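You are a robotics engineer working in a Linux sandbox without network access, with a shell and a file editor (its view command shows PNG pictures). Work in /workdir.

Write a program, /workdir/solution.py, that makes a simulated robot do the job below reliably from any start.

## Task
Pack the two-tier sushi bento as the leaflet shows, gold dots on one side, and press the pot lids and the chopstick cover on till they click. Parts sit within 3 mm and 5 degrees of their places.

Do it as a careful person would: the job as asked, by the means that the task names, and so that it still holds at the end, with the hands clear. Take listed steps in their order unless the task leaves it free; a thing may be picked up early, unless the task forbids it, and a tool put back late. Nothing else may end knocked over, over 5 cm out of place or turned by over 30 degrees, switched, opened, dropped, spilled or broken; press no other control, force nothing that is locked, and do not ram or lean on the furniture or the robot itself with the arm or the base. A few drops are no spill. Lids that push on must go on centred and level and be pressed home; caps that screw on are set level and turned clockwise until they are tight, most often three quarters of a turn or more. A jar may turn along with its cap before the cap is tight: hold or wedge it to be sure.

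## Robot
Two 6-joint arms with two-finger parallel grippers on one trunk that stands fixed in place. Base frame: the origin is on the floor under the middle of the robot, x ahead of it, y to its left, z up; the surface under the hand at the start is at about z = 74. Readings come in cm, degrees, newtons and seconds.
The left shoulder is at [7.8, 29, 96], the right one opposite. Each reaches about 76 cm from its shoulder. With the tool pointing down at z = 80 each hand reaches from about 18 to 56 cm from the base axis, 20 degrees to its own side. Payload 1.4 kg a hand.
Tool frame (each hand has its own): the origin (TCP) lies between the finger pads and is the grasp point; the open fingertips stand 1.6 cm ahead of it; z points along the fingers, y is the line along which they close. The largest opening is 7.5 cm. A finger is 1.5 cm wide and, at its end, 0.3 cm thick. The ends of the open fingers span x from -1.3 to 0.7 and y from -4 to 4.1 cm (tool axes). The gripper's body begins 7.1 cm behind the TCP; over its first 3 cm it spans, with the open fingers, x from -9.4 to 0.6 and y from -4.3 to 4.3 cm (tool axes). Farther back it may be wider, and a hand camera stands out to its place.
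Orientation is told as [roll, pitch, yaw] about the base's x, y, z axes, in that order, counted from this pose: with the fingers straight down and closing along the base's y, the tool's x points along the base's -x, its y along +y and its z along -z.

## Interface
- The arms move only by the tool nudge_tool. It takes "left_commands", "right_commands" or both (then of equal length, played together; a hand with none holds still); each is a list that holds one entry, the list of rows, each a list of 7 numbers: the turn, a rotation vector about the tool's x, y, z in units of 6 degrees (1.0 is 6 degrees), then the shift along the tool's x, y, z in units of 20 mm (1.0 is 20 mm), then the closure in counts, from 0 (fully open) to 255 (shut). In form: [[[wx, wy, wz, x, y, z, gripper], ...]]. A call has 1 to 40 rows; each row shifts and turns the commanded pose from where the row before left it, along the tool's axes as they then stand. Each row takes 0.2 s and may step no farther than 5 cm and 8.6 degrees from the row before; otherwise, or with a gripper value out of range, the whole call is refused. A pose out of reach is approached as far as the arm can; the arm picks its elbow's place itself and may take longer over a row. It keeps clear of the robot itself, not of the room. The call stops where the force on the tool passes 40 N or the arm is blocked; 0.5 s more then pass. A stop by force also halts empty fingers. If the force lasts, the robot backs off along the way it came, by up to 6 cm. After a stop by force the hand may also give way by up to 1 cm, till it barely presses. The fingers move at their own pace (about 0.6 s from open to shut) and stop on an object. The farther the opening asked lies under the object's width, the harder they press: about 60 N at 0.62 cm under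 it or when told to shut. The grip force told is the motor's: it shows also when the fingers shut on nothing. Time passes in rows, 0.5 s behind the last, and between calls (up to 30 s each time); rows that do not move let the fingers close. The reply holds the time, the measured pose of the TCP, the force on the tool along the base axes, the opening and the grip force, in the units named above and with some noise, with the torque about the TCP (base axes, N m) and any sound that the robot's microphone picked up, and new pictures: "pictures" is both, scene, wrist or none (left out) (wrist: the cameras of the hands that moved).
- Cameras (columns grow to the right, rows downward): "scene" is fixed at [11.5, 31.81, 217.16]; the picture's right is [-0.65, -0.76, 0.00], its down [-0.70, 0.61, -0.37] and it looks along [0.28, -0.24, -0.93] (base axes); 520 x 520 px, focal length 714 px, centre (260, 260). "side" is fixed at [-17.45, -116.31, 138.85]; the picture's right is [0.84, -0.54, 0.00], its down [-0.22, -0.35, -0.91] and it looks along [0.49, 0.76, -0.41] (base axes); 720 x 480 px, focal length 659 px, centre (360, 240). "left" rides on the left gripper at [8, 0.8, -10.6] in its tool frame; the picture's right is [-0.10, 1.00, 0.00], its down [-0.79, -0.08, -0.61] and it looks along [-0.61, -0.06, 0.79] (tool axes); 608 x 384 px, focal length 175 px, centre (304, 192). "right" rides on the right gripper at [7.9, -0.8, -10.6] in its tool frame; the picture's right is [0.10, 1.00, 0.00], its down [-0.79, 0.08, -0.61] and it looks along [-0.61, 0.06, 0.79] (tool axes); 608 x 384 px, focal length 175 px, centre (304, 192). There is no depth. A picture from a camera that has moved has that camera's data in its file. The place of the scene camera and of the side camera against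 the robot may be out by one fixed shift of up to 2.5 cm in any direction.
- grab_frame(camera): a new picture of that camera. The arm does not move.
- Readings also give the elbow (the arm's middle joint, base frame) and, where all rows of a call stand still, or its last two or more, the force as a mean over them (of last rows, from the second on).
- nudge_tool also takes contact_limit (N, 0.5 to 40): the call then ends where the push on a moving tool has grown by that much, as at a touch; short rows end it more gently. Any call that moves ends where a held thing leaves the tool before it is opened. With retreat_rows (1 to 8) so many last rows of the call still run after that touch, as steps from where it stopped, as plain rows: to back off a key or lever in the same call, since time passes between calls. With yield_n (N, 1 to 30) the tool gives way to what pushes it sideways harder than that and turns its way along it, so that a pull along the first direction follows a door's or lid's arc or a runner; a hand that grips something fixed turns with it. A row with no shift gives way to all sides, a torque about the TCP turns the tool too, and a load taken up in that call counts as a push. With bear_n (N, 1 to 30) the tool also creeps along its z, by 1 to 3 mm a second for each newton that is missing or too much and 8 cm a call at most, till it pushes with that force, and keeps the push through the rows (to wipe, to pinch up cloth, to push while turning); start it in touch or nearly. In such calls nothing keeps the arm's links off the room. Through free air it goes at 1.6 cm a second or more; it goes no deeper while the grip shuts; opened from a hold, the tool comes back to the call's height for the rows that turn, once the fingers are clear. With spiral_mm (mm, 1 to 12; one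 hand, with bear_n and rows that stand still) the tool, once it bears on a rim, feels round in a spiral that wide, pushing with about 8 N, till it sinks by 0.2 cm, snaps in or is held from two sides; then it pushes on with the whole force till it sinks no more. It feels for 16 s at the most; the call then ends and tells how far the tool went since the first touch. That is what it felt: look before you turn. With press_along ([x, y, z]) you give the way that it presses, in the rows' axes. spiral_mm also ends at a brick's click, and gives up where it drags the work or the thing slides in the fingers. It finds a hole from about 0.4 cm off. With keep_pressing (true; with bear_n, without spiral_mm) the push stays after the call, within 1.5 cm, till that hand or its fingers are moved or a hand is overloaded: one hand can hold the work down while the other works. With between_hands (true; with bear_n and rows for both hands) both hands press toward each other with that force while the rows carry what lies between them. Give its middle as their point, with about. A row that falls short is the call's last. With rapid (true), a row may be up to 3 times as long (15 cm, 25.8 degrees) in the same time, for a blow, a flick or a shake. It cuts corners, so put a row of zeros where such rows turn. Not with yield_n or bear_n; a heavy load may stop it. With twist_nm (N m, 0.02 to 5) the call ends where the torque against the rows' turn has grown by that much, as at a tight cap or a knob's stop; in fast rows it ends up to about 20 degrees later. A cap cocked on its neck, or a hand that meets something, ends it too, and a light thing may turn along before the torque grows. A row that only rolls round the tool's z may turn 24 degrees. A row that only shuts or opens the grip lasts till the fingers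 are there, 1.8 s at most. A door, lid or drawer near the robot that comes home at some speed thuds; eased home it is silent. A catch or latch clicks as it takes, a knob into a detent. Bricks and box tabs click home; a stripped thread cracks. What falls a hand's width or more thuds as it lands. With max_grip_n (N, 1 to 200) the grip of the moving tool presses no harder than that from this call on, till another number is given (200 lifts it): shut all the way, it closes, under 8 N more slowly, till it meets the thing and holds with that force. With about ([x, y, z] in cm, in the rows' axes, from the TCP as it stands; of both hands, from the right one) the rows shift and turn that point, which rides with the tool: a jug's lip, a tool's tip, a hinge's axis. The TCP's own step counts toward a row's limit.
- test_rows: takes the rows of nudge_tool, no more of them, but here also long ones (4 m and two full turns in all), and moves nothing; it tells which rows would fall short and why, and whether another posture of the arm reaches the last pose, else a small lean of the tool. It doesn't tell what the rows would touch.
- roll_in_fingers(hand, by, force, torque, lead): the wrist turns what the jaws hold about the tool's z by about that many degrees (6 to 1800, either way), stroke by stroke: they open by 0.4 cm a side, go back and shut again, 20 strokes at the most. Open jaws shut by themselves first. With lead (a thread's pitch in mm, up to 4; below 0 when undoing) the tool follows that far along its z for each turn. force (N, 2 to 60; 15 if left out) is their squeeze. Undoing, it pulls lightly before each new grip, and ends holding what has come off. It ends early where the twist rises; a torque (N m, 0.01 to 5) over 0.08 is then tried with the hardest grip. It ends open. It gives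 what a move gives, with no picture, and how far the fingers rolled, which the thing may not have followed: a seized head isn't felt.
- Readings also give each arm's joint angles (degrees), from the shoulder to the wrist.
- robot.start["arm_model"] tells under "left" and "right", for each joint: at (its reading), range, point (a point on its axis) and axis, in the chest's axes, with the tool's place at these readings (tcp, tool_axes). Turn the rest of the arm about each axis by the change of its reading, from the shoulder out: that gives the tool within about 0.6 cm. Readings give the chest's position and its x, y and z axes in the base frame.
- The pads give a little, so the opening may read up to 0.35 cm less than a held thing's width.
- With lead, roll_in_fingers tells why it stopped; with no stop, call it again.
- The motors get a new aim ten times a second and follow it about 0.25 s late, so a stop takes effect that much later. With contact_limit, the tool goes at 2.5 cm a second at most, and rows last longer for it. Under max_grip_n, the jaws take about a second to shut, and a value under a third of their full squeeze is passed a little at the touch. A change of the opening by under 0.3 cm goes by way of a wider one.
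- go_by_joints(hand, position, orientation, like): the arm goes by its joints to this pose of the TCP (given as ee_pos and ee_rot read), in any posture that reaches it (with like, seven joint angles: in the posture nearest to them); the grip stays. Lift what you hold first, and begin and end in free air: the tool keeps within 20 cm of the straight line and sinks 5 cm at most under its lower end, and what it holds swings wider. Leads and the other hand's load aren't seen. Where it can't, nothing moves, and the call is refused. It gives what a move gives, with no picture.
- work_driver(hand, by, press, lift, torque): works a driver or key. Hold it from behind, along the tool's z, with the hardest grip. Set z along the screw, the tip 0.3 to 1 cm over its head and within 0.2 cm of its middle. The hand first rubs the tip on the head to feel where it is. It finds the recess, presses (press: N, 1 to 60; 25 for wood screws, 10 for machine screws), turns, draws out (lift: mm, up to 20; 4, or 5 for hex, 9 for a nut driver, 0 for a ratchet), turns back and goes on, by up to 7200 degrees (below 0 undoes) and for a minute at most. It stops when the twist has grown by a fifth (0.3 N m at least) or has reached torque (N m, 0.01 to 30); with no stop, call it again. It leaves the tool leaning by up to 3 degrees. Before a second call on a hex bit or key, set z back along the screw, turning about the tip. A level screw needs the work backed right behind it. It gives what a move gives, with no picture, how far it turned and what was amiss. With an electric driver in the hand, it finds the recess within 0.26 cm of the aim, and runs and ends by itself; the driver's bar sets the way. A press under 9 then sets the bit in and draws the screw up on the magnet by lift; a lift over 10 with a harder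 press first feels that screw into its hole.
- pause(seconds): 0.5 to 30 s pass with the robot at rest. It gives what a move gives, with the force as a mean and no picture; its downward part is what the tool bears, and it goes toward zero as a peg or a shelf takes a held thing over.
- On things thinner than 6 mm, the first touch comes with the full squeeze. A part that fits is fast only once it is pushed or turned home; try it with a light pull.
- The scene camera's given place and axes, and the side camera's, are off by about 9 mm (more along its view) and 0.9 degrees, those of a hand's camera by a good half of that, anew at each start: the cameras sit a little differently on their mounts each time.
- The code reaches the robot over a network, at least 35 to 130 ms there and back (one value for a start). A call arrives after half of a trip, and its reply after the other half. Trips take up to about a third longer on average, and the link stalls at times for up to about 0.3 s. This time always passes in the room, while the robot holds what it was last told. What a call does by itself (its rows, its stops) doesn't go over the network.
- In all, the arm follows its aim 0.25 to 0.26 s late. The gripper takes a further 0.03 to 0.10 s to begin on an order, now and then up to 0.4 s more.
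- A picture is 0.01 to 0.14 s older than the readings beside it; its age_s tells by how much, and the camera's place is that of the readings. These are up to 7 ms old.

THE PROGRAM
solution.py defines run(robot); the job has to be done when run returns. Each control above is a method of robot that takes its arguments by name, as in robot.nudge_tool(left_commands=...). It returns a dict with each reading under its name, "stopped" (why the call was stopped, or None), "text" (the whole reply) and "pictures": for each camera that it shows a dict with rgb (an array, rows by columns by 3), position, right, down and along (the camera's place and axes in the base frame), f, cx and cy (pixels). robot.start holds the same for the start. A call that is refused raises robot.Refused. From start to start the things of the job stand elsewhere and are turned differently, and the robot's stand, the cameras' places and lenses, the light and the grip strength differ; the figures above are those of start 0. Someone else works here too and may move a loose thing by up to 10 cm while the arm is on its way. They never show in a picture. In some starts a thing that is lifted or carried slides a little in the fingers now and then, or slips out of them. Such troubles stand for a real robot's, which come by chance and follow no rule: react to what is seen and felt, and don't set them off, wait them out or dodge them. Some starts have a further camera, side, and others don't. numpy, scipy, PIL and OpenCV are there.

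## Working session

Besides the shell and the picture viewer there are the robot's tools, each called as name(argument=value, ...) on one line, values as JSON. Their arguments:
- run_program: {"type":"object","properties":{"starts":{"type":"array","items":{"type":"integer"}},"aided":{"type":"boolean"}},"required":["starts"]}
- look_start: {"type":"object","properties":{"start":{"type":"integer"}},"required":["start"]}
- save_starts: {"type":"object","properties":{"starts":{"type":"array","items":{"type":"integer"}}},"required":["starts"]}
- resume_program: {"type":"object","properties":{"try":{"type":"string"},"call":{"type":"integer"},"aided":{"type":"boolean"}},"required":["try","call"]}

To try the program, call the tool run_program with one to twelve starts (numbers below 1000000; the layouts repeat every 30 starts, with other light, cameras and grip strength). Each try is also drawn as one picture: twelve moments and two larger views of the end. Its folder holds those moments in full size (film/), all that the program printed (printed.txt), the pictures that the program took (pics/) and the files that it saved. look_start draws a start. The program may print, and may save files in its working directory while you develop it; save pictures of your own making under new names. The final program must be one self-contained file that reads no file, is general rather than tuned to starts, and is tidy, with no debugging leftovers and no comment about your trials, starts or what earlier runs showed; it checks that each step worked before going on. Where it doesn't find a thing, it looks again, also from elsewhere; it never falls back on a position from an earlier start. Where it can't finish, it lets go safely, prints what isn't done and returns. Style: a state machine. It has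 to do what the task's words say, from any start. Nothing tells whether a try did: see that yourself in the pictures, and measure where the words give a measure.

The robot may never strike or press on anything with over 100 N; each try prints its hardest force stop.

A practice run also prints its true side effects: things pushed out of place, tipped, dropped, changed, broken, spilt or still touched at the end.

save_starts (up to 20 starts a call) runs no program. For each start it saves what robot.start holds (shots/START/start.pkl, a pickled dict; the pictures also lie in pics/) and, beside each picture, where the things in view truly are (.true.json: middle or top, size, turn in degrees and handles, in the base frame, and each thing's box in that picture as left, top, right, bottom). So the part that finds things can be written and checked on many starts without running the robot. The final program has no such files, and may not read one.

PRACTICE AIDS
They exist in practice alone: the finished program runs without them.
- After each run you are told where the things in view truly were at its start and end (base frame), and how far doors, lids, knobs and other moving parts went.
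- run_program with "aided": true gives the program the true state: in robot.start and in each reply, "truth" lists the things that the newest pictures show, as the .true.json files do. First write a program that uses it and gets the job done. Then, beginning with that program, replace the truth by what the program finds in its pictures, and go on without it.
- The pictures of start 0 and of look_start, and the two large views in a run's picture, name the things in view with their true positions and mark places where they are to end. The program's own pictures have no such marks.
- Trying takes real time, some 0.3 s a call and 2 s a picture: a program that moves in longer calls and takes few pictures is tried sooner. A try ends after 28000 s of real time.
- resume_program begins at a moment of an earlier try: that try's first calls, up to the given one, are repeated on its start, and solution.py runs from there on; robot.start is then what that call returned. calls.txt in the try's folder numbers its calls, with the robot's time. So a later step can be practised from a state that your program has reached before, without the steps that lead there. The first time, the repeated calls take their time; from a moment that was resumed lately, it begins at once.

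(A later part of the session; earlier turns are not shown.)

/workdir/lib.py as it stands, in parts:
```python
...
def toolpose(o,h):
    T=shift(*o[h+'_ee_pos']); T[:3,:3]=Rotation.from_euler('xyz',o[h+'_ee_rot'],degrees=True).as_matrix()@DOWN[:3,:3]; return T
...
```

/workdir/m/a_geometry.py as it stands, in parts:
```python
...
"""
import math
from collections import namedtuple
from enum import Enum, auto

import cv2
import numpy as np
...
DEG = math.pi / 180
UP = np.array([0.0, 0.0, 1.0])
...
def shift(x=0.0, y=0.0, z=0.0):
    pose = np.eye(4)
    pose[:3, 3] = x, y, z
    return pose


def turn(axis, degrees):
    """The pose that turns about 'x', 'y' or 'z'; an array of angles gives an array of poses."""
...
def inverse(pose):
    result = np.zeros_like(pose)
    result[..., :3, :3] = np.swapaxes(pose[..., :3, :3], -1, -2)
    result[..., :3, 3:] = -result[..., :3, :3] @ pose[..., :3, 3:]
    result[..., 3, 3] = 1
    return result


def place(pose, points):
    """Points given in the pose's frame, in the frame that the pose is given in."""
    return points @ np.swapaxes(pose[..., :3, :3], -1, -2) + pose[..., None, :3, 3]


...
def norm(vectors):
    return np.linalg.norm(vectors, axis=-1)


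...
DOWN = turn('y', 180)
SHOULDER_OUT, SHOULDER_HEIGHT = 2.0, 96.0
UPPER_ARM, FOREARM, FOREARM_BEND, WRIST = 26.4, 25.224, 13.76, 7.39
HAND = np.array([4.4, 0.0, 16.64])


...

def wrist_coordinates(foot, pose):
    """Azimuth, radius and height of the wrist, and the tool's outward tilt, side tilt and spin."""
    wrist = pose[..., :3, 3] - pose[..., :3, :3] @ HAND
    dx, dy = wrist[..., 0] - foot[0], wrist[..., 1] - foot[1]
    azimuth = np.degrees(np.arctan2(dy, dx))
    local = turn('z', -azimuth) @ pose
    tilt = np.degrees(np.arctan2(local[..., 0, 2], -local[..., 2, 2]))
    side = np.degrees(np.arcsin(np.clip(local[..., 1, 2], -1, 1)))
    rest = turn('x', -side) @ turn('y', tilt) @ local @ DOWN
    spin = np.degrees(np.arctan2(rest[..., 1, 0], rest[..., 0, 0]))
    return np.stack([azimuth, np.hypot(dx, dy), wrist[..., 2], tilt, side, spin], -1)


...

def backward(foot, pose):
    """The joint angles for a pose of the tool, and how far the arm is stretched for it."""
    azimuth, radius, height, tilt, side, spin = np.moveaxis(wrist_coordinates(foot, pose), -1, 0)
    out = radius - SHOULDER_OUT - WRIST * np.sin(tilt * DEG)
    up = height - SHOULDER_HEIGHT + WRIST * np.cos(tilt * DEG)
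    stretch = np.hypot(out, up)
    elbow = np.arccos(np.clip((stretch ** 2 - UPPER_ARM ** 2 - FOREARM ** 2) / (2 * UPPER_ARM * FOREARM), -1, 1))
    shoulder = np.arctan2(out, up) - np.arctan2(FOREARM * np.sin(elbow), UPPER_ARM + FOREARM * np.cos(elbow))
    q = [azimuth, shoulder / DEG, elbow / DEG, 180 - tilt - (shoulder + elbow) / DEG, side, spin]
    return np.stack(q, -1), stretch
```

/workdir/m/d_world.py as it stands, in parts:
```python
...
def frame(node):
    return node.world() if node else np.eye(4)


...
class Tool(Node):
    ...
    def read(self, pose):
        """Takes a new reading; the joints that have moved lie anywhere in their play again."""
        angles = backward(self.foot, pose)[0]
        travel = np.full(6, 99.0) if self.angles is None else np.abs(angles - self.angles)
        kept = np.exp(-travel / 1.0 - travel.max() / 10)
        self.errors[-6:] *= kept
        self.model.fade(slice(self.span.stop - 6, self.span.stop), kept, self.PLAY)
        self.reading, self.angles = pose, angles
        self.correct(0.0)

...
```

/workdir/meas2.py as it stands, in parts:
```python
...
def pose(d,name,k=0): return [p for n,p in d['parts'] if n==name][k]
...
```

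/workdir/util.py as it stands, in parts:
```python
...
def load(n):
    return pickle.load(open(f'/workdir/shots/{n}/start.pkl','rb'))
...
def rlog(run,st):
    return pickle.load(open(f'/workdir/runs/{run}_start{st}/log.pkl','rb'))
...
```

```bash
cd /workdir && df -h . | tail -1 && ls runs/008_start0 runs/008_start0/pics | head -30 && python - <<'EOF'
s=open('m/a_geometry.py').read()
a=s.index('def wrist_coordinates'); b=s.index('# --------------------------------------------------------------------------------------- solids')
s=s[:a]+'''def backward(foot, pose):
    """The joint angles for a pose of the tool, or for an array of poses; out of reach, the elbow is straight."""
    wrist = pose[..., :3, 3] - pose[..., :3, :3] @ HAND
    dx, dy = wrist[..., 0] - foot[0], wrist[..., 1] - foot[1]
    azimuth = np.degrees(np.arctan2(dy, dx))
    local = turn('z', -azimuth) @ pose
    tilt = np.degrees(np.arctan2(local[..., 0, 2], -local[..., 2, 2]))
    side = np.degrees(np.arcsin(np.clip(local[..., 1, 2], -1, 1)))
    rest = turn('x', -side) @ turn('y', tilt) @ local @ DOWN
    spin = np.degrees(np.arctan2(rest[..., 1, 0], rest[..., 0, 0]))
    out = np.hypot(dx, dy) - SHOULDER_OUT - WRIST * np.sin(tilt * DEG)
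    up = wrist[..., 2] - SHOULDER_HEIGHT + WRIST * np.cos(tilt * DEG)
    elbow = np.arccos(np.clip((out ** 2 + up ** 2 - UPPER_ARM ** 2 - FOREARM ** 2) / (2 * UPPER_ARM * FOREARM), -1, 1))
    shoulder = np.arctan2(out, up) - np.arctan2(FOREARM * np.sin(elbow), UPPER_ARM + FOREARM * np.cos(elbow))
    return np.stack([azimuth, shoulder / DEG, elbow / DEG, 180 - tilt - (shoulder + elbow) / DEG, side, spin], -1)


def strain(q):
    """How awkward joint angles are: infinite near their limits."""
    cost = (np.maximum(50 - q[..., 2], 0) / 30) ** 2 + (q[..., 4] / 45) ** 2 + (q[..., 5] / 110) ** 4
    return np.where(((q > JOINT_LOW + JOINT_SPARE) & (q < JOINT_HIGH - JOINT_SPARE)).all(-1), cost, np.inf)


'''+s[b:]
s=s.replace('''UPPER_ARM, FOREARM, FOREARM_BEND, WRIST = 26.4, 25.224, 13.76, 7.39
HAND = np.array([4.4, 0.0, 16.64])
''','''UPPER_ARM, FOREARM, WRIST = 26.4, 25.224, 7.39
HAND = np.array([4.4, 0.0, 16.64])
JOINT_LOW, JOINT_HIGH = np.array([-110, -60, 5, -72, -86, -117]), np.array([110, 116, 150, 100.5, 86, 117])
JOINT_SPARE = np.array([0, 2, 9, 2, 5, 5])
''')
s=s.replace('''def rectangle(length''','''class Body:
    """Several solids as one, with points along their edges."""

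    def __init__(self, solids):
        edges = np.vstack([solid.edges for solid in solids])
        points = np.vstack([np.linspace(a, b, 2 + int(norm(b - a) / 0.4)) for a, b in edges])
        self.points = points[np.unique((points / 0.15).round(), axis=0, return_index=True)[1]]
        self.corners = np.vstack([solid.points for solid in solids])
        self.planes = np.vstack([solid.planes for solid in solids])
        self.starts = np.cumsum([0] + [len(solid.planes) for solid in solids[:-1]])
        self.low, self.high = self.corners.min(0), self.corners.max(0)

    def distance(self, points, reach):
        """The distance of the nearest point, up to reach; below zero inside."""
        near = points[((points > self.low - reach) & (points < self.high + reach)).all(1)]
        if not len(near):
            return reach
        sides = near @ self.planes[:, :3].T + self.planes[:, 3]
        return min(reach, np.maximum.reduceat(sides, self.starts, axis=1).min())

    def gap(self, other, relative, reach):
        """The gap, up to reach, to another body that has this pose in the body's frame."""
        corners = place(relative, other.corners)
        if (corners.min(0) > self.high + reach).any() or (corners.max(0) < self.low - reach).any():
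            return reach
        return min(self.distance(place(relative, other.points), reach),
                   other.distance(place(inverse(relative), self.points), reach))


def rectangle(length''')
s=s.replace('''        self.radius = norm(self.points - self.centre).max()
''','').replace('''    def distance(self, points):
        return (points @ self.planes[:, :3].T + self.planes[:, 3]).max(-1)

''','')
s=s.replace('''def moved(solid, pose):''','''def box(xs, ys, zs):
    return Solid(np.array([[x, y, z] for x in xs for y in ys for z in zs], float))


def moved(solid, pose):''')
s=s.replace("from enum import Enum, auto\n","from enum import Enum, auto\nfrom functools import lru_cache\n").replace("import math\n","import copy\nimport math\n")
open('m/a_geometry.py','w').write(s)
s=open('m/d_world.py').read().replace("angles = backward(self.foot, pose)[0]","angles = backward(self.foot, pose)")
open('m/d_world.py','w').write(s)
EOF
cat > m/b_parts.py <<'EOF'


# ---------------------------------------------------------------------------------------- parts

# An outline is a solid whose silhouette shows these colours inside, between two heights.
Outline = namedtuple('Outline', 'solid colours low high', defaults=(-99, 99))
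# A patch is a piece of a part's ground plan, less a hole, that shows these colours at these
# heights (or, if not wanted, does not).
Patch = namedtuple('Patch', 'colours heights area hole wanted', defaults=(None, True))
# A mark is some points that show these colours, unless the part is turned round; they face this way.
Mark = namedtuple('Mark', 'colours points facing')
# A grip is the point between the fingertips, the heading of the hand (across the line along which
# it closes), the part's width there and how unwelcome the grip is.
Grip = namedtuple('Grip', 'point heading width cost', defaults=(0.0,))


class Kind:
    """What a part looks like and how it is held. Its origin is the middle of its underside; period is
    the turn that leaves it as it was, 0 for a round part; squeeze is the grip force for it."""

    def __init__(self, name, period, blocks, outlines, patches, grips=(), squeeze=15, mark=None):
        self.name, self.period, self.blocks, self.outlines, self.patches = name, period, blocks, outlines, patches
        self.grips, self.squeeze, self.mark = grips, squeeze, mark
        self.body = Body(blocks)
        self.plan = self.body.corners[ConvexHull(self.body.corners[:, :2]).vertices, :2]
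        self.radius, self.height = norm(self.plan).max(), self.body.high[2]
        self.turns = turn('z', np.arange(0, 360, period or 15))


BLACK, RED, WOOD = ('black', 'glare'), ('red', 'pink'), ('table', 'bamboo', 'rice')
RICE, WRAP = ('rice', 'cream', 'bamboo', 'white'), ('cream', 'rice', 'bamboo', 'carrot', 'avocado')
TIER_PLAN = rounded(rectangle(19.8, 13.3), 0.1, 8)
WALL, FLOOR, FOOT, TIER_HEIGHT = 0.25, 0.3, 0.6, 4.2
SLOT_X, CELL_X, ROW_Y = 3.25, 6.5, 2.8
PLATE_TOP, CRADLE_BED, CRADLE_Y = 0.9, 1.3, 1.15


def plain(colours, plan, heights):
    """The patches of a part of one colour."""
    return [Patch(colours, heights, plan), Patch(colours, heights, rounded(plan, 1.2), rounded(plan, 0.2), False)]


def tier_kind(name, colours, base):
    top, middle = base + TIER_HEIGHT, base + TIER_HEIGHT / 2 + 0.05
    blocks = [prism(rectangle(20, WALL, y=side * (6.75 - WALL / 2)), base, top) for side in (-1, 1)]
    blocks += [prism(rectangle(WALL, 13.5, x=side * (10 - WALL / 2)), base, top) for side in (-1, 1)]
    blocks.append(prism(rectangle(19.3, 12.8), 0, base + FLOOR))
    side = shift(0, -6.75, middle) @ turn('x', 90)
    outlines = [Outline(prism(TIER_PLAN, base, top), colours, top - 0.1),
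                Outline(moved(prism(circle(0.87), 0, 0.06), side), ('gold',))]
    grips = [Grip((x, y, top - 1.0), heading, WALL, 0.08 * x * x)
             for x in (0, -2, 2, -5, 5, -7, 7) for y in (-6.62, 6.62) for heading in (0, 180)]
    grips += [Grip((x, y, top - 1.0), heading, WALL, 0.5 + 0.08 * y * y)
              for x in (-9.87, 9.87) for y in (0, -2, 2, -4, 4) for heading in (90, 270)]
    dot = Mark(('gold',), place(side, np.c_[circle(0.4, corners=8), np.zeros(8)]), np.array([0, -1.0, 0]))
    return Kind(name, 360, blocks, outlines, plain(colours, TIER_PLAN, (base, top)), grips, 45, dot)


def lid_kind():
    plate = prism(TIER_PLAN, FOOT, PLATE_TOP)
    blocks = [plate, prism(rectangle(19.3, 12.8), 0, FOOT)]
    for side in (-1, 1):
        blocks.append(prism(rectangle(0.3, 4.0, x=side * 8.9), PLATE_TOP, 2.5))
        blocks += [prism(rectangle(1.4, width, side * 6.0, y), PLATE_TOP, 2.5)
                   for y, width in ((-1.85, 0.3), (0, 1.2), (1.85, 0.3))]
    grips = [Grip((6.0, 0, 2.2), heading, 4.0) for heading in (0, 180)]
    grips += [Grip((8.9, 0, 2.2), heading, 0.3, 0.5) for heading in (90, 270)]
    return Kind('lid', 180, blocks, [Outline(plate, BLACK, PLATE_TOP - 0.1)], plain(BLACK, TIER_PLAN, (PLATE_TOP,)),
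                grips, 45)


def cover_kind():
    plan = rectangle(19, 4.7)
    body = prism(plan, 0, 1.8)
    grips = [Grip((x, 0, 1.5), 0, 4.7, 0.08 * x * x) for x in (0, -2, 2, -4, 4, -6, 6)]
    return Kind('chopstick cover', 180, [body], [Outline(body, RED, 1.7)], plain(RED, plan, (0, 1.8)), grips, 25)


def divider_kind():
    plan = rectangle(12.5, 0.3)
    body = prism(plan, 0, 3.1)
    patches = [Patch(('green',), (1.3, 2.7), plan)]
    grips = [Grip((x, 0, 2.4), 0, 0.3, 0.08 * x * x) for x in (0, -2, 2, -4, 4)]
    return Kind('divider', 180, [body], [Outline(body, ('green',))], patches, grips, 20)


def maki_kind(filling):
    outlines = [Outline(prism(circle(1.68), 2.59, 2.6), RICE), Outline(prism(circle(1.8), 0, 2.6), ('nori',), high=2.4)]
    patches = [Patch((filling,), (2.6,), circle(0.45)), Patch(RICE, (2.6,), circle(1.5), circle(0.95))]
    return Kind(filling + ' maki', 0, [prism(circle(1.8, corners=12), 0, 2.6)], outlines, patches,
                [Grip((0, 0, 1.8), 0, 3.6)], 8)


def roll_kind():
    section = circle(1, corners=16) * [1.7, 1.5]
    levels = [(section * scale, side * y) for side in (-1, 1) for y, scale in ((4.2, 1), (4.5, 0.8))]
    body = moved(layers(*levels), shift(z=1.5) @ turn('x', 90))
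    grips = [Grip((0, y, 1.6), 90, 3.4, 0.15 * y * y) for y in (0, -1.5, 1.5, -3, 3)]
    return Kind('rice paper roll', 180, [body], [Outline(body, WRAP)], plain(WRAP, rectangle(3.0, 8.6), (1.8,)), grips, 8)


def ball_kind():
    corners = [[-1.6, -1.5], [1.6, -1.5], [0, 1.5]]
    plan, face, band = rounded(corners, 0.9), rounded(corners, 0.65), rectangle(1.8, 2.0, y=-1.4)
    body = layers((face, 0), (plan, 0.3), (plan, 2.3), (face, 2.6))
    outlines = [Outline(body, ('rice', 'cream'), 0.5), Outline(prism(band, 2.6, 2.62), ('nori', 'black'))]
    patches = [Patch(RICE, (2.6,), face, rounded(band, 0.2)), Patch(('nori', 'black'), (2.6,), rectangle(1.4, 1.5, y=-1.3))]
    grips = [Grip((0, 0, 1.8), heading, 4.8) for heading in (0, 180)]
    grips += [Grip((side * 0.25, -0.35, 1.8), side * 62 + half, 4.8, 0.5) for side in (-1, 1) for half in (0, 180)]
    return Kind('rice ball', 360, [prism(rounded(corners, 0.9, 8), 0, 2.6)], outlines, patches, grips, 8)


def chopstick_kind():
    plan = np.array([[-8.5, -0.3], [5.6, -0.3], [8.5, -0.13], [8.5, 0.13], [5.6, 0.3], [-8.5, 0.3]])
    grips = [Grip((x - 0.5, 0, 0.95), heading, 0.6, 0.08 * x * x) for x in (0, -2, 2) for heading in (0, 180)]
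    butt = Mark(WOOD, np.array([[x, y, 0.6] for x in (-8.1, -7.8) for y in (-0.24, 0.24)]), UP)
    return Kind('chopstick', 360, [prism(plan, 0, 0.6)], [Outline(prism(plan, 0.59, 0.6), WOOD)],
                plain(WOOD, plan, (0.6,)), grips, 20, butt)


def round_kind(name, colours, radius, height, grip_height):
    body = prism(circle(radius), 0, height)
    return Kind(name, 0, [prism(circle(radius, corners=12), 0, height)], [Outline(body, colours, 0.5)],
                plain(colours, circle(radius), (height,)), [Grip((0, 0, grip_height), 0, 2 * radius)])


def leaflet_kind():
    """The leaflet leans back on a prop; only its margins are plain white."""
    def strip(colours, length, width, x, up, wanted=True):
        return Patch(colours, (max(up, 0) * 0.866,), rectangle(length, width, x, up * 0.5 - 7.5), None, wanted)

    body = Solid(np.array([[x, y, z] for x in (-21.3, 21.3) for y, z in ((-7.5, 0), (7.5, 26.5), (9, 0))]))
    patches = [strip(('white',), 41, 0.5, 0, up) for up in (0.8, 29.2)]
    patches += [strip(('white',), 41, 1.0, 0, up, False) for up in (-2.5, 32)]
    patches += [strip(('white',), 1.5, 2.0, x, 20, False) for x in (-23, 23)]
    return Kind('leaflet', 360, [body], [], patches)


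BLACK_TIER, RED_TIER = tier_kind('black tier', BLACK, 0), tier_kind('red tier', RED, FOOT)
LID, COVER, DIVIDER, CHOPSTICK, LEAFLET = lid_kind(), cover_kind(), divider_kind(), chopstick_kind(), leaflet_kind()
MAKI = {filling: maki_kind(filling) for filling in ('carrot', 'avocado', 'cabbage')}
ROLL, BALL = roll_kind(), ball_kind()
CHILLI_POT = round_kind('chilli pot', RED, 1.68, 2.2, 1.9)
PEANUT_POT = round_kind('peanut pot', ('gold',), 1.68, 2.2, 1.9)
POT_LID = round_kind('pot lid', ('white',), 1.95, 1.1, 1.3)


# ------------------------------------------------------------------------------------- the hand

WIDEST, PINCH = 7.5, 0.6
# The edges of a finger as its camera sees them, with y counted outward from the gripping face.
FINGER_BACK = np.array([[0.6, 0.26, 1.62], [0.61, 0.75, -1.19], [0.62, 2.2, -4.66]])
FINGER_FACE = np.array([[0.05, 0.02, 1.52], [-0.52, 0.04, 1.52], [-1.75, 0.02, 0.08], [-4.48, 0.21, -2.88]])


@lru_cache(maxsize=None)
def hand_body(opening):
    """The fingers, the gripper, the wrist and the camera, in the tool's frame."""
    sections = [(-0.55, 0.27, 1.6), (-2.9, 0.75, -1.2), (-6.0, 2.2, -4.7), (-8.0, 2.6, -7.0)]
    blocks = []
    for side in (-1, 1):
        levels = [(rectangle(0.6 - x, thick, (0.6 + x) / 2, side * (opening + thick) / 2), z) for x, thick, z in sections]
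        blocks += [layers(*levels[:2]), layers(*levels[1:])]
    half = max(4.3, opening / 2 + 2.6)
    blocks += [box((-9.4, 0.9), (-half, half), (-10.1, -6.9)), prism(circle(3.5, -4.4, corners=6), -17, -10),
               prism(circle(6.5, -4.4, corners=6), -27, -16),
               layers((rectangle(1.6, 4.0, 8.4), -9.9), (rectangle(3.6, 4.0, 8.8), -11.3), (rectangle(11, 4.0, 4.5), -13.6))]
    return Body(blocks)
EOF
python -c "
from lib import *
print(len(hand_body(5.0).points),len(hand_body(5.0).planes),len(RED_TIER.body.points),len(ROLL.body.points),len(ROLL.body.planes),len(LID.body.points))
o=load(0); print([(j['at'],j['range']) for j in o['arm_model']['right']['joints']] if 'joints' in o['arm_model']['right'] else o['arm_model']['right'])" | cut -c1-900
```

```text
/dev/vda        252G  3.0G   79G   4% /
runs/008_start0:
calls.txt
film
film.png
log.pkl
pics
printed.txt
solution.py

runs/008_start0/pics:
000_left.json
000_left.png
000_right.json
000_right.png
000_scene.json
000_scene.png
000_side.json
000_side.png
003_left.json
003_left.png
003_scene.json
003_scene.png
007_left.json
007_left.png
007_scene.json
007_scene.png
011_left.json
011_left.png
011_scene.json
011_scene.pngTraceback (most recent call last):
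  File "<stdin>", line 2, in <module>
ValueError: substring not found
Traceback (most recent call last):
  File "<string>", line 2, in <module>
    from lib import *
  File "/workdir/lib.py", line 5, in <module>
    exec(compile(''.join(open(f).read() for f in sorted(glob.glob('/workdir/m/*.py'))),'all','exec'))
    ~~~~^^^^^^^^^^^^^^^^^^^^^^^^^^^^^^^^^^^^^^^^^^^^^^^^^^^^^^^^^^^^^^^^^^^^^^^^^^^^^^^^^^^^^^^^^^^^^
  File "all", line 181, in <module>
NameError: name 'rounded' is not defined. Did you mean: 'round'?
```

```bash
cd /workdir && git init -q 2>/dev/null; python - <<'EOF'
s=open('m/a_geometry.py').read()
a=s.index('def wrist_coordinates')
s=s[:a]+'''def backward(foot, pose):
    """The joint angles for a pose of the tool, or for an array of poses; out of reach, the elbow is straight."""
    wrist = pose[..., :3, 3] - pose[..., :3, :3] @ HAND
    dx, dy = wrist[..., 0] - foot[0], wrist[..., 1] - foot[1]
    azimuth = np.degrees(np.arctan2(dy, dx))
    local = turn('z', -azimuth) @ pose
    tilt = np.degrees(np.arctan2(local[..., 0, 2], -local[..., 2, 2]))
    side = np.degrees(np.arcsin(np.clip(local[..., 1, 2], -1, 1)))
    rest = turn('x', -side) @ turn('y', tilt) @ local @ DOWN
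    spin = np.degrees(np.arctan2(rest[..., 1, 0], rest[..., 0, 0]))
    out = np.hypot(dx, dy) - SHOULDER_OUT - WRIST * np.sin(tilt * DEG)
    up = wrist[..., 2] - SHOULDER_HEIGHT + WRIST * np.cos(tilt * DEG)
    elbow = np.arccos(np.clip((out ** 2 + up ** 2 - UPPER_ARM ** 2 - FOREARM ** 2) / (2 * UPPER_ARM * FOREARM), -1, 1))
    shoulder = np.arctan2(out, up) - np.arctan2(FOREARM * np.sin(elbow), UPPER_ARM + FOREARM * np.cos(elbow))
    return np.stack([azimuth, shoulder / DEG, elbow / DEG, 180 - tilt - (shoulder + elbow) / DEG, side, spin], -1)


def strain(q):
    """How awkward joint angles are: infinite near their limits."""
    cost = (np.maximum(50 - q[..., 2], 0) / 30) ** 2 + (q[..., 4] / 45) ** 2 + (q[..., 5] / 110) ** 4
    return np.where(((q > JOINT_LOW + JOINT_SPARE) & (q < JOINT_HIGH - JOINT_SPARE)).all(-1), cost, np.inf)


# --------------------------------------------------------------------------------------- solids

class Solid:
    """The convex hull of some points."""

    def __init__(self, points):
        hull = ConvexHull(points)
        self.points = hull.points[hull.vertices]
        self.centre = self.points.mean(0)
        self.planes = np.unique(hull.equations.round(5) + 0.0, axis=0)
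        edges = [(np.delete(corners, k), face, other)
                 for face, corners in enumerate(hull.simplices) for k, other in enumerate(hull.neighbors[face])
                 if face < other and hull.equations[face, :3] @ hull.equations[other, :3] < 0.99999]
        self.edges = np.array([hull.points[ends] for ends, _, _ in edges])
        self.sides = np.array([hull.equations[[face, other]] for _, face, other in edges])

    def silhouette(self, eye):
        facing = self.sides[..., :3] @ eye + self.sides[..., 3] > 0
        return self.edges[facing[:, 0] != facing[:, 1]]

    def hides(self, eye, points, margin):
        """Which of the points it covers, seen from the eye."""
        start = self.planes[:, :3] @ eye + self.planes[:, 3] - margin
        slope = (points - eye) @ self.planes[:, :3].T
        crossing = -start / np.where(np.abs(slope) < 1e-9, 1e-9, slope)
        enter = np.where(slope < 0, crossing, 0).max(1)
        return enter < np.where(slope < 0, 1, crossing).min(1).clip(max=1)


class Body:
    """Several solids as one, with points along their edges."""

    def __init__(self, solids):
        edges = np.vstack([solid.edges for solid in solids])
        points = np.vstack([np.linspace(a, b, 2 + int(norm(b - a) / 0.4)) for a, b in edges])
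        self.points = points[np.unique((points / 0.15).round(), axis=0, return_index=True)[1]]
        self.corners = np.vstack([solid.points for solid in solids])
        self.planes = np.vstack([solid.planes for solid in solids])
        self.starts = np.cumsum([0] + [len(solid.planes) for solid in solids[:-1]])
        self.low, self.high = self.corners.min(0), self.corners.max(0)

    def distance(self, points, reach):
        """The distance of the nearest point, up to reach; below zero inside."""
        near = points[((points > self.low - reach) & (points < self.high + reach)).all(1)]
        if not len(near):
            return reach
        sides = near @ self.planes[:, :3].T + self.planes[:, 3]
        return min(reach, np.maximum.reduceat(sides, self.starts, axis=1).min())

    def gap(self, other, relative, reach):
        """The gap, up to reach, to another body that has this pose in the body's frame."""
        corners = place(relative, other.corners)
        if (corners.min(0) > self.high + reach).any() or (corners.max(0) < self.low - reach).any():
            return reach
        return min(self.distance(place(relative, other.points), reach),
                   other.distance(place(inverse(relative), self.points), reach))


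def rectangle(length, width, x=0.0, y=0.0):
    return np.array([[-1, -1], [1, -1], [1, 1], [-1, 1]]) * [length / 2, width / 2] + [x, y]


def circle(radius, x=0.0, y=0.0, corners=24):
    angle = np.arange(corners) * 2 * math.pi / corners
    return np.c_[np.cos(angle), np.sin(angle)] * radius * (1 + 3.3 / corners ** 2) + [x, y]


def rounded(polygon, radius, corners=16):
    """A convex polygon grown by a radius."""
    points = (np.asarray(polygon)[:, None] + circle(radius, corners=corners)).reshape(-1, 2)
    return points[ConvexHull(points).vertices]


def layers(*levels):
    """The solid through outlines at several heights."""
    return Solid(np.vstack([np.c_[outline, np.full(len(outline), z)] for outline, z in levels]))


def prism(outline, bottom, top):
    return layers((outline, bottom), (outline, top))


def box(xs, ys, zs):
    return Solid(np.array([[x, y, z] for x in xs for y in ys for z in zs], float))


def moved(solid, pose):
    return Solid(place(pose, solid.points))
'''
s=s.replace('''UPPER_ARM, FOREARM, FOREARM_BEND, WRIST = 26.4, 25.224, 13.76, 7.39
HAND = np.array([4.4, 0.0, 16.64])
''','''UPPER_ARM, FOREARM, WRIST = 26.4, 25.224, 7.39
HAND = np.array([4.4, 0.0, 16.64])
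JOINT_LOW, JOINT_HIGH = np.array([-110, -60, 5, -72, -86, -117]), np.array([110, 116, 150, 100.5, 86, 117])
JOINT_SPARE = np.array([0, 2, 9, 2, 5, 5])
''')
s=s.replace("from enum import Enum, auto\n","from enum import Enum, auto\nfrom functools import lru_cache\n").replace("import math\n","import copy\nimport math\n")
open('m/a_geometry.py','w').write(s)
s=open('m/d_world.py').read().replace("angles = backward(self.foot, pose)[0]","angles = backward(self.foot, pose)")
open('m/d_world.py','w').write(s)
EOF
printf 'runs/\nshots/\nv/\npics/\nstart0/\n__pycache__/\n' > .gitignore; git add -A >/dev/null 2>&1; git commit -qm "geometry" 2>&1 | tail -1
python -c "
from lib import *
print(len(hand_body(5.0).points),len(hand_body(5.0).planes),len(RED_TIER.body.points),len(ROLL.body.points),len(ROLL.body.planes),len(LID.body.points))
o=load(0); a=o['arm_model']['right']; a=a['joints'] if 'joints' in a else a; print([(j['at'],j['range']) for j in a]); print(backward((6,-30),toolpose(o,'right')))" | cut -c1-600
```

```text
bash: line 205: git: command not found
1438 57 1140 496 50 1036Traceback (most recent call last):
  File "<string>", line 4, in <module>
    o=load(0); a=o['arm_model']['right']; a=a['joints'] if 'joints' in a else a; print([(j['at'],j['range']) for j in a]); print(backward((6,-30),toolpose(o,'right')))
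                                                                                         ~^^^^^^
TypeError: string indices must be integers, not 'str'
```

```bash
cd /workdir && rm -f .gitignore; mkdir -p bak && cp -r m bak/m_$(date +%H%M) && python -c "
from lib import *
o=load(0); a=o['arm_model']['right']; print(a['at'],a['range']); print(backward((6,-30),toolpose(o,'right')))
print([k for k in o if k not in('pictures',)])
L=rlog('008',0); print(L[-1]['o']['text'][:700])" | cut -c1-700; cat runs/008_start0/calls.txt | head -8 | cut -c1-200
```

```text
[30.45, 14.56, 0.0, 92.13, 73.09, 89.58, 30.28] [[-148.0, 173.0], [-88.0, 118.0], [0.0, 0.0], [2.0, 175.0], [-88.0, 88.0], [2.0, 178.0], [-118.0, 118.0]]
[ 30.44  14.5   78.41  86.84   0.43 -30.24]
['stopped', 'text', 'clock', 'left_ee_pos', 'left_ee_rot', 'left_force', 'left_moment', 'left_width', 'left_gripper_force', 'left_joint angles', 'left_elbow', 'right_ee_pos', 'right_ee_rot', 'right_force', 'right_moment', 'right_width', 'right_gripper_force', 'right_joint angles', 'right_elbow', 'chest position', 'chest axes', 'arm_model']
clock: 48.2
left_ee_pos: [30.0, 29.98, 99.87]
left_ee_rot: [-0.1, 0.2, -0.5]
left_force: [-0.8, 0.1, -1.5]
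left_moment: [-0.01, -0.05, -0.01]
left_width: 7.5
left_gripper_force: 0.1
left_joint angles: [0.1, 2.9, 0.0, 97.4, 79.9, 89.9, -0.4]
left_elbow: [9.4, 30.16, 122.38]
right_ee_pos: [37.97, -12.05, 91.79]
right_ee_rot: [-0.1, -49.4, -0.2]
right_force: [0.3, 0.1, 0.0]
right_moment: [-0.01, 0.0, 0.01]
right_width: 7.49
right_gripper_force: 0.1
right_joint angles: [39.1, -2.4, 0.0, 131.8, 8.5, 118.8, 28.0]
right_elbow: [6.54, -29.6, 122.65]
left joints allow a turn about the tool's z of: [120.0, -120.0]
chest position: [-0.02, 0.01, 96.0]
chest axes: [[1.0, 0.0, 0.0], [0.0, 1.0, 0.0], [0.0,
1 1.8 s nudge_tool
2 3.4 s nudge_tool
3 7.4 s nudge_tool
4 11.1 s nudge_tool
5 14.7 s nudge_tool
6 18.7 s nudge_tool
7 22.3 s nudge_tool
8 28.5 s nudge_tool
```

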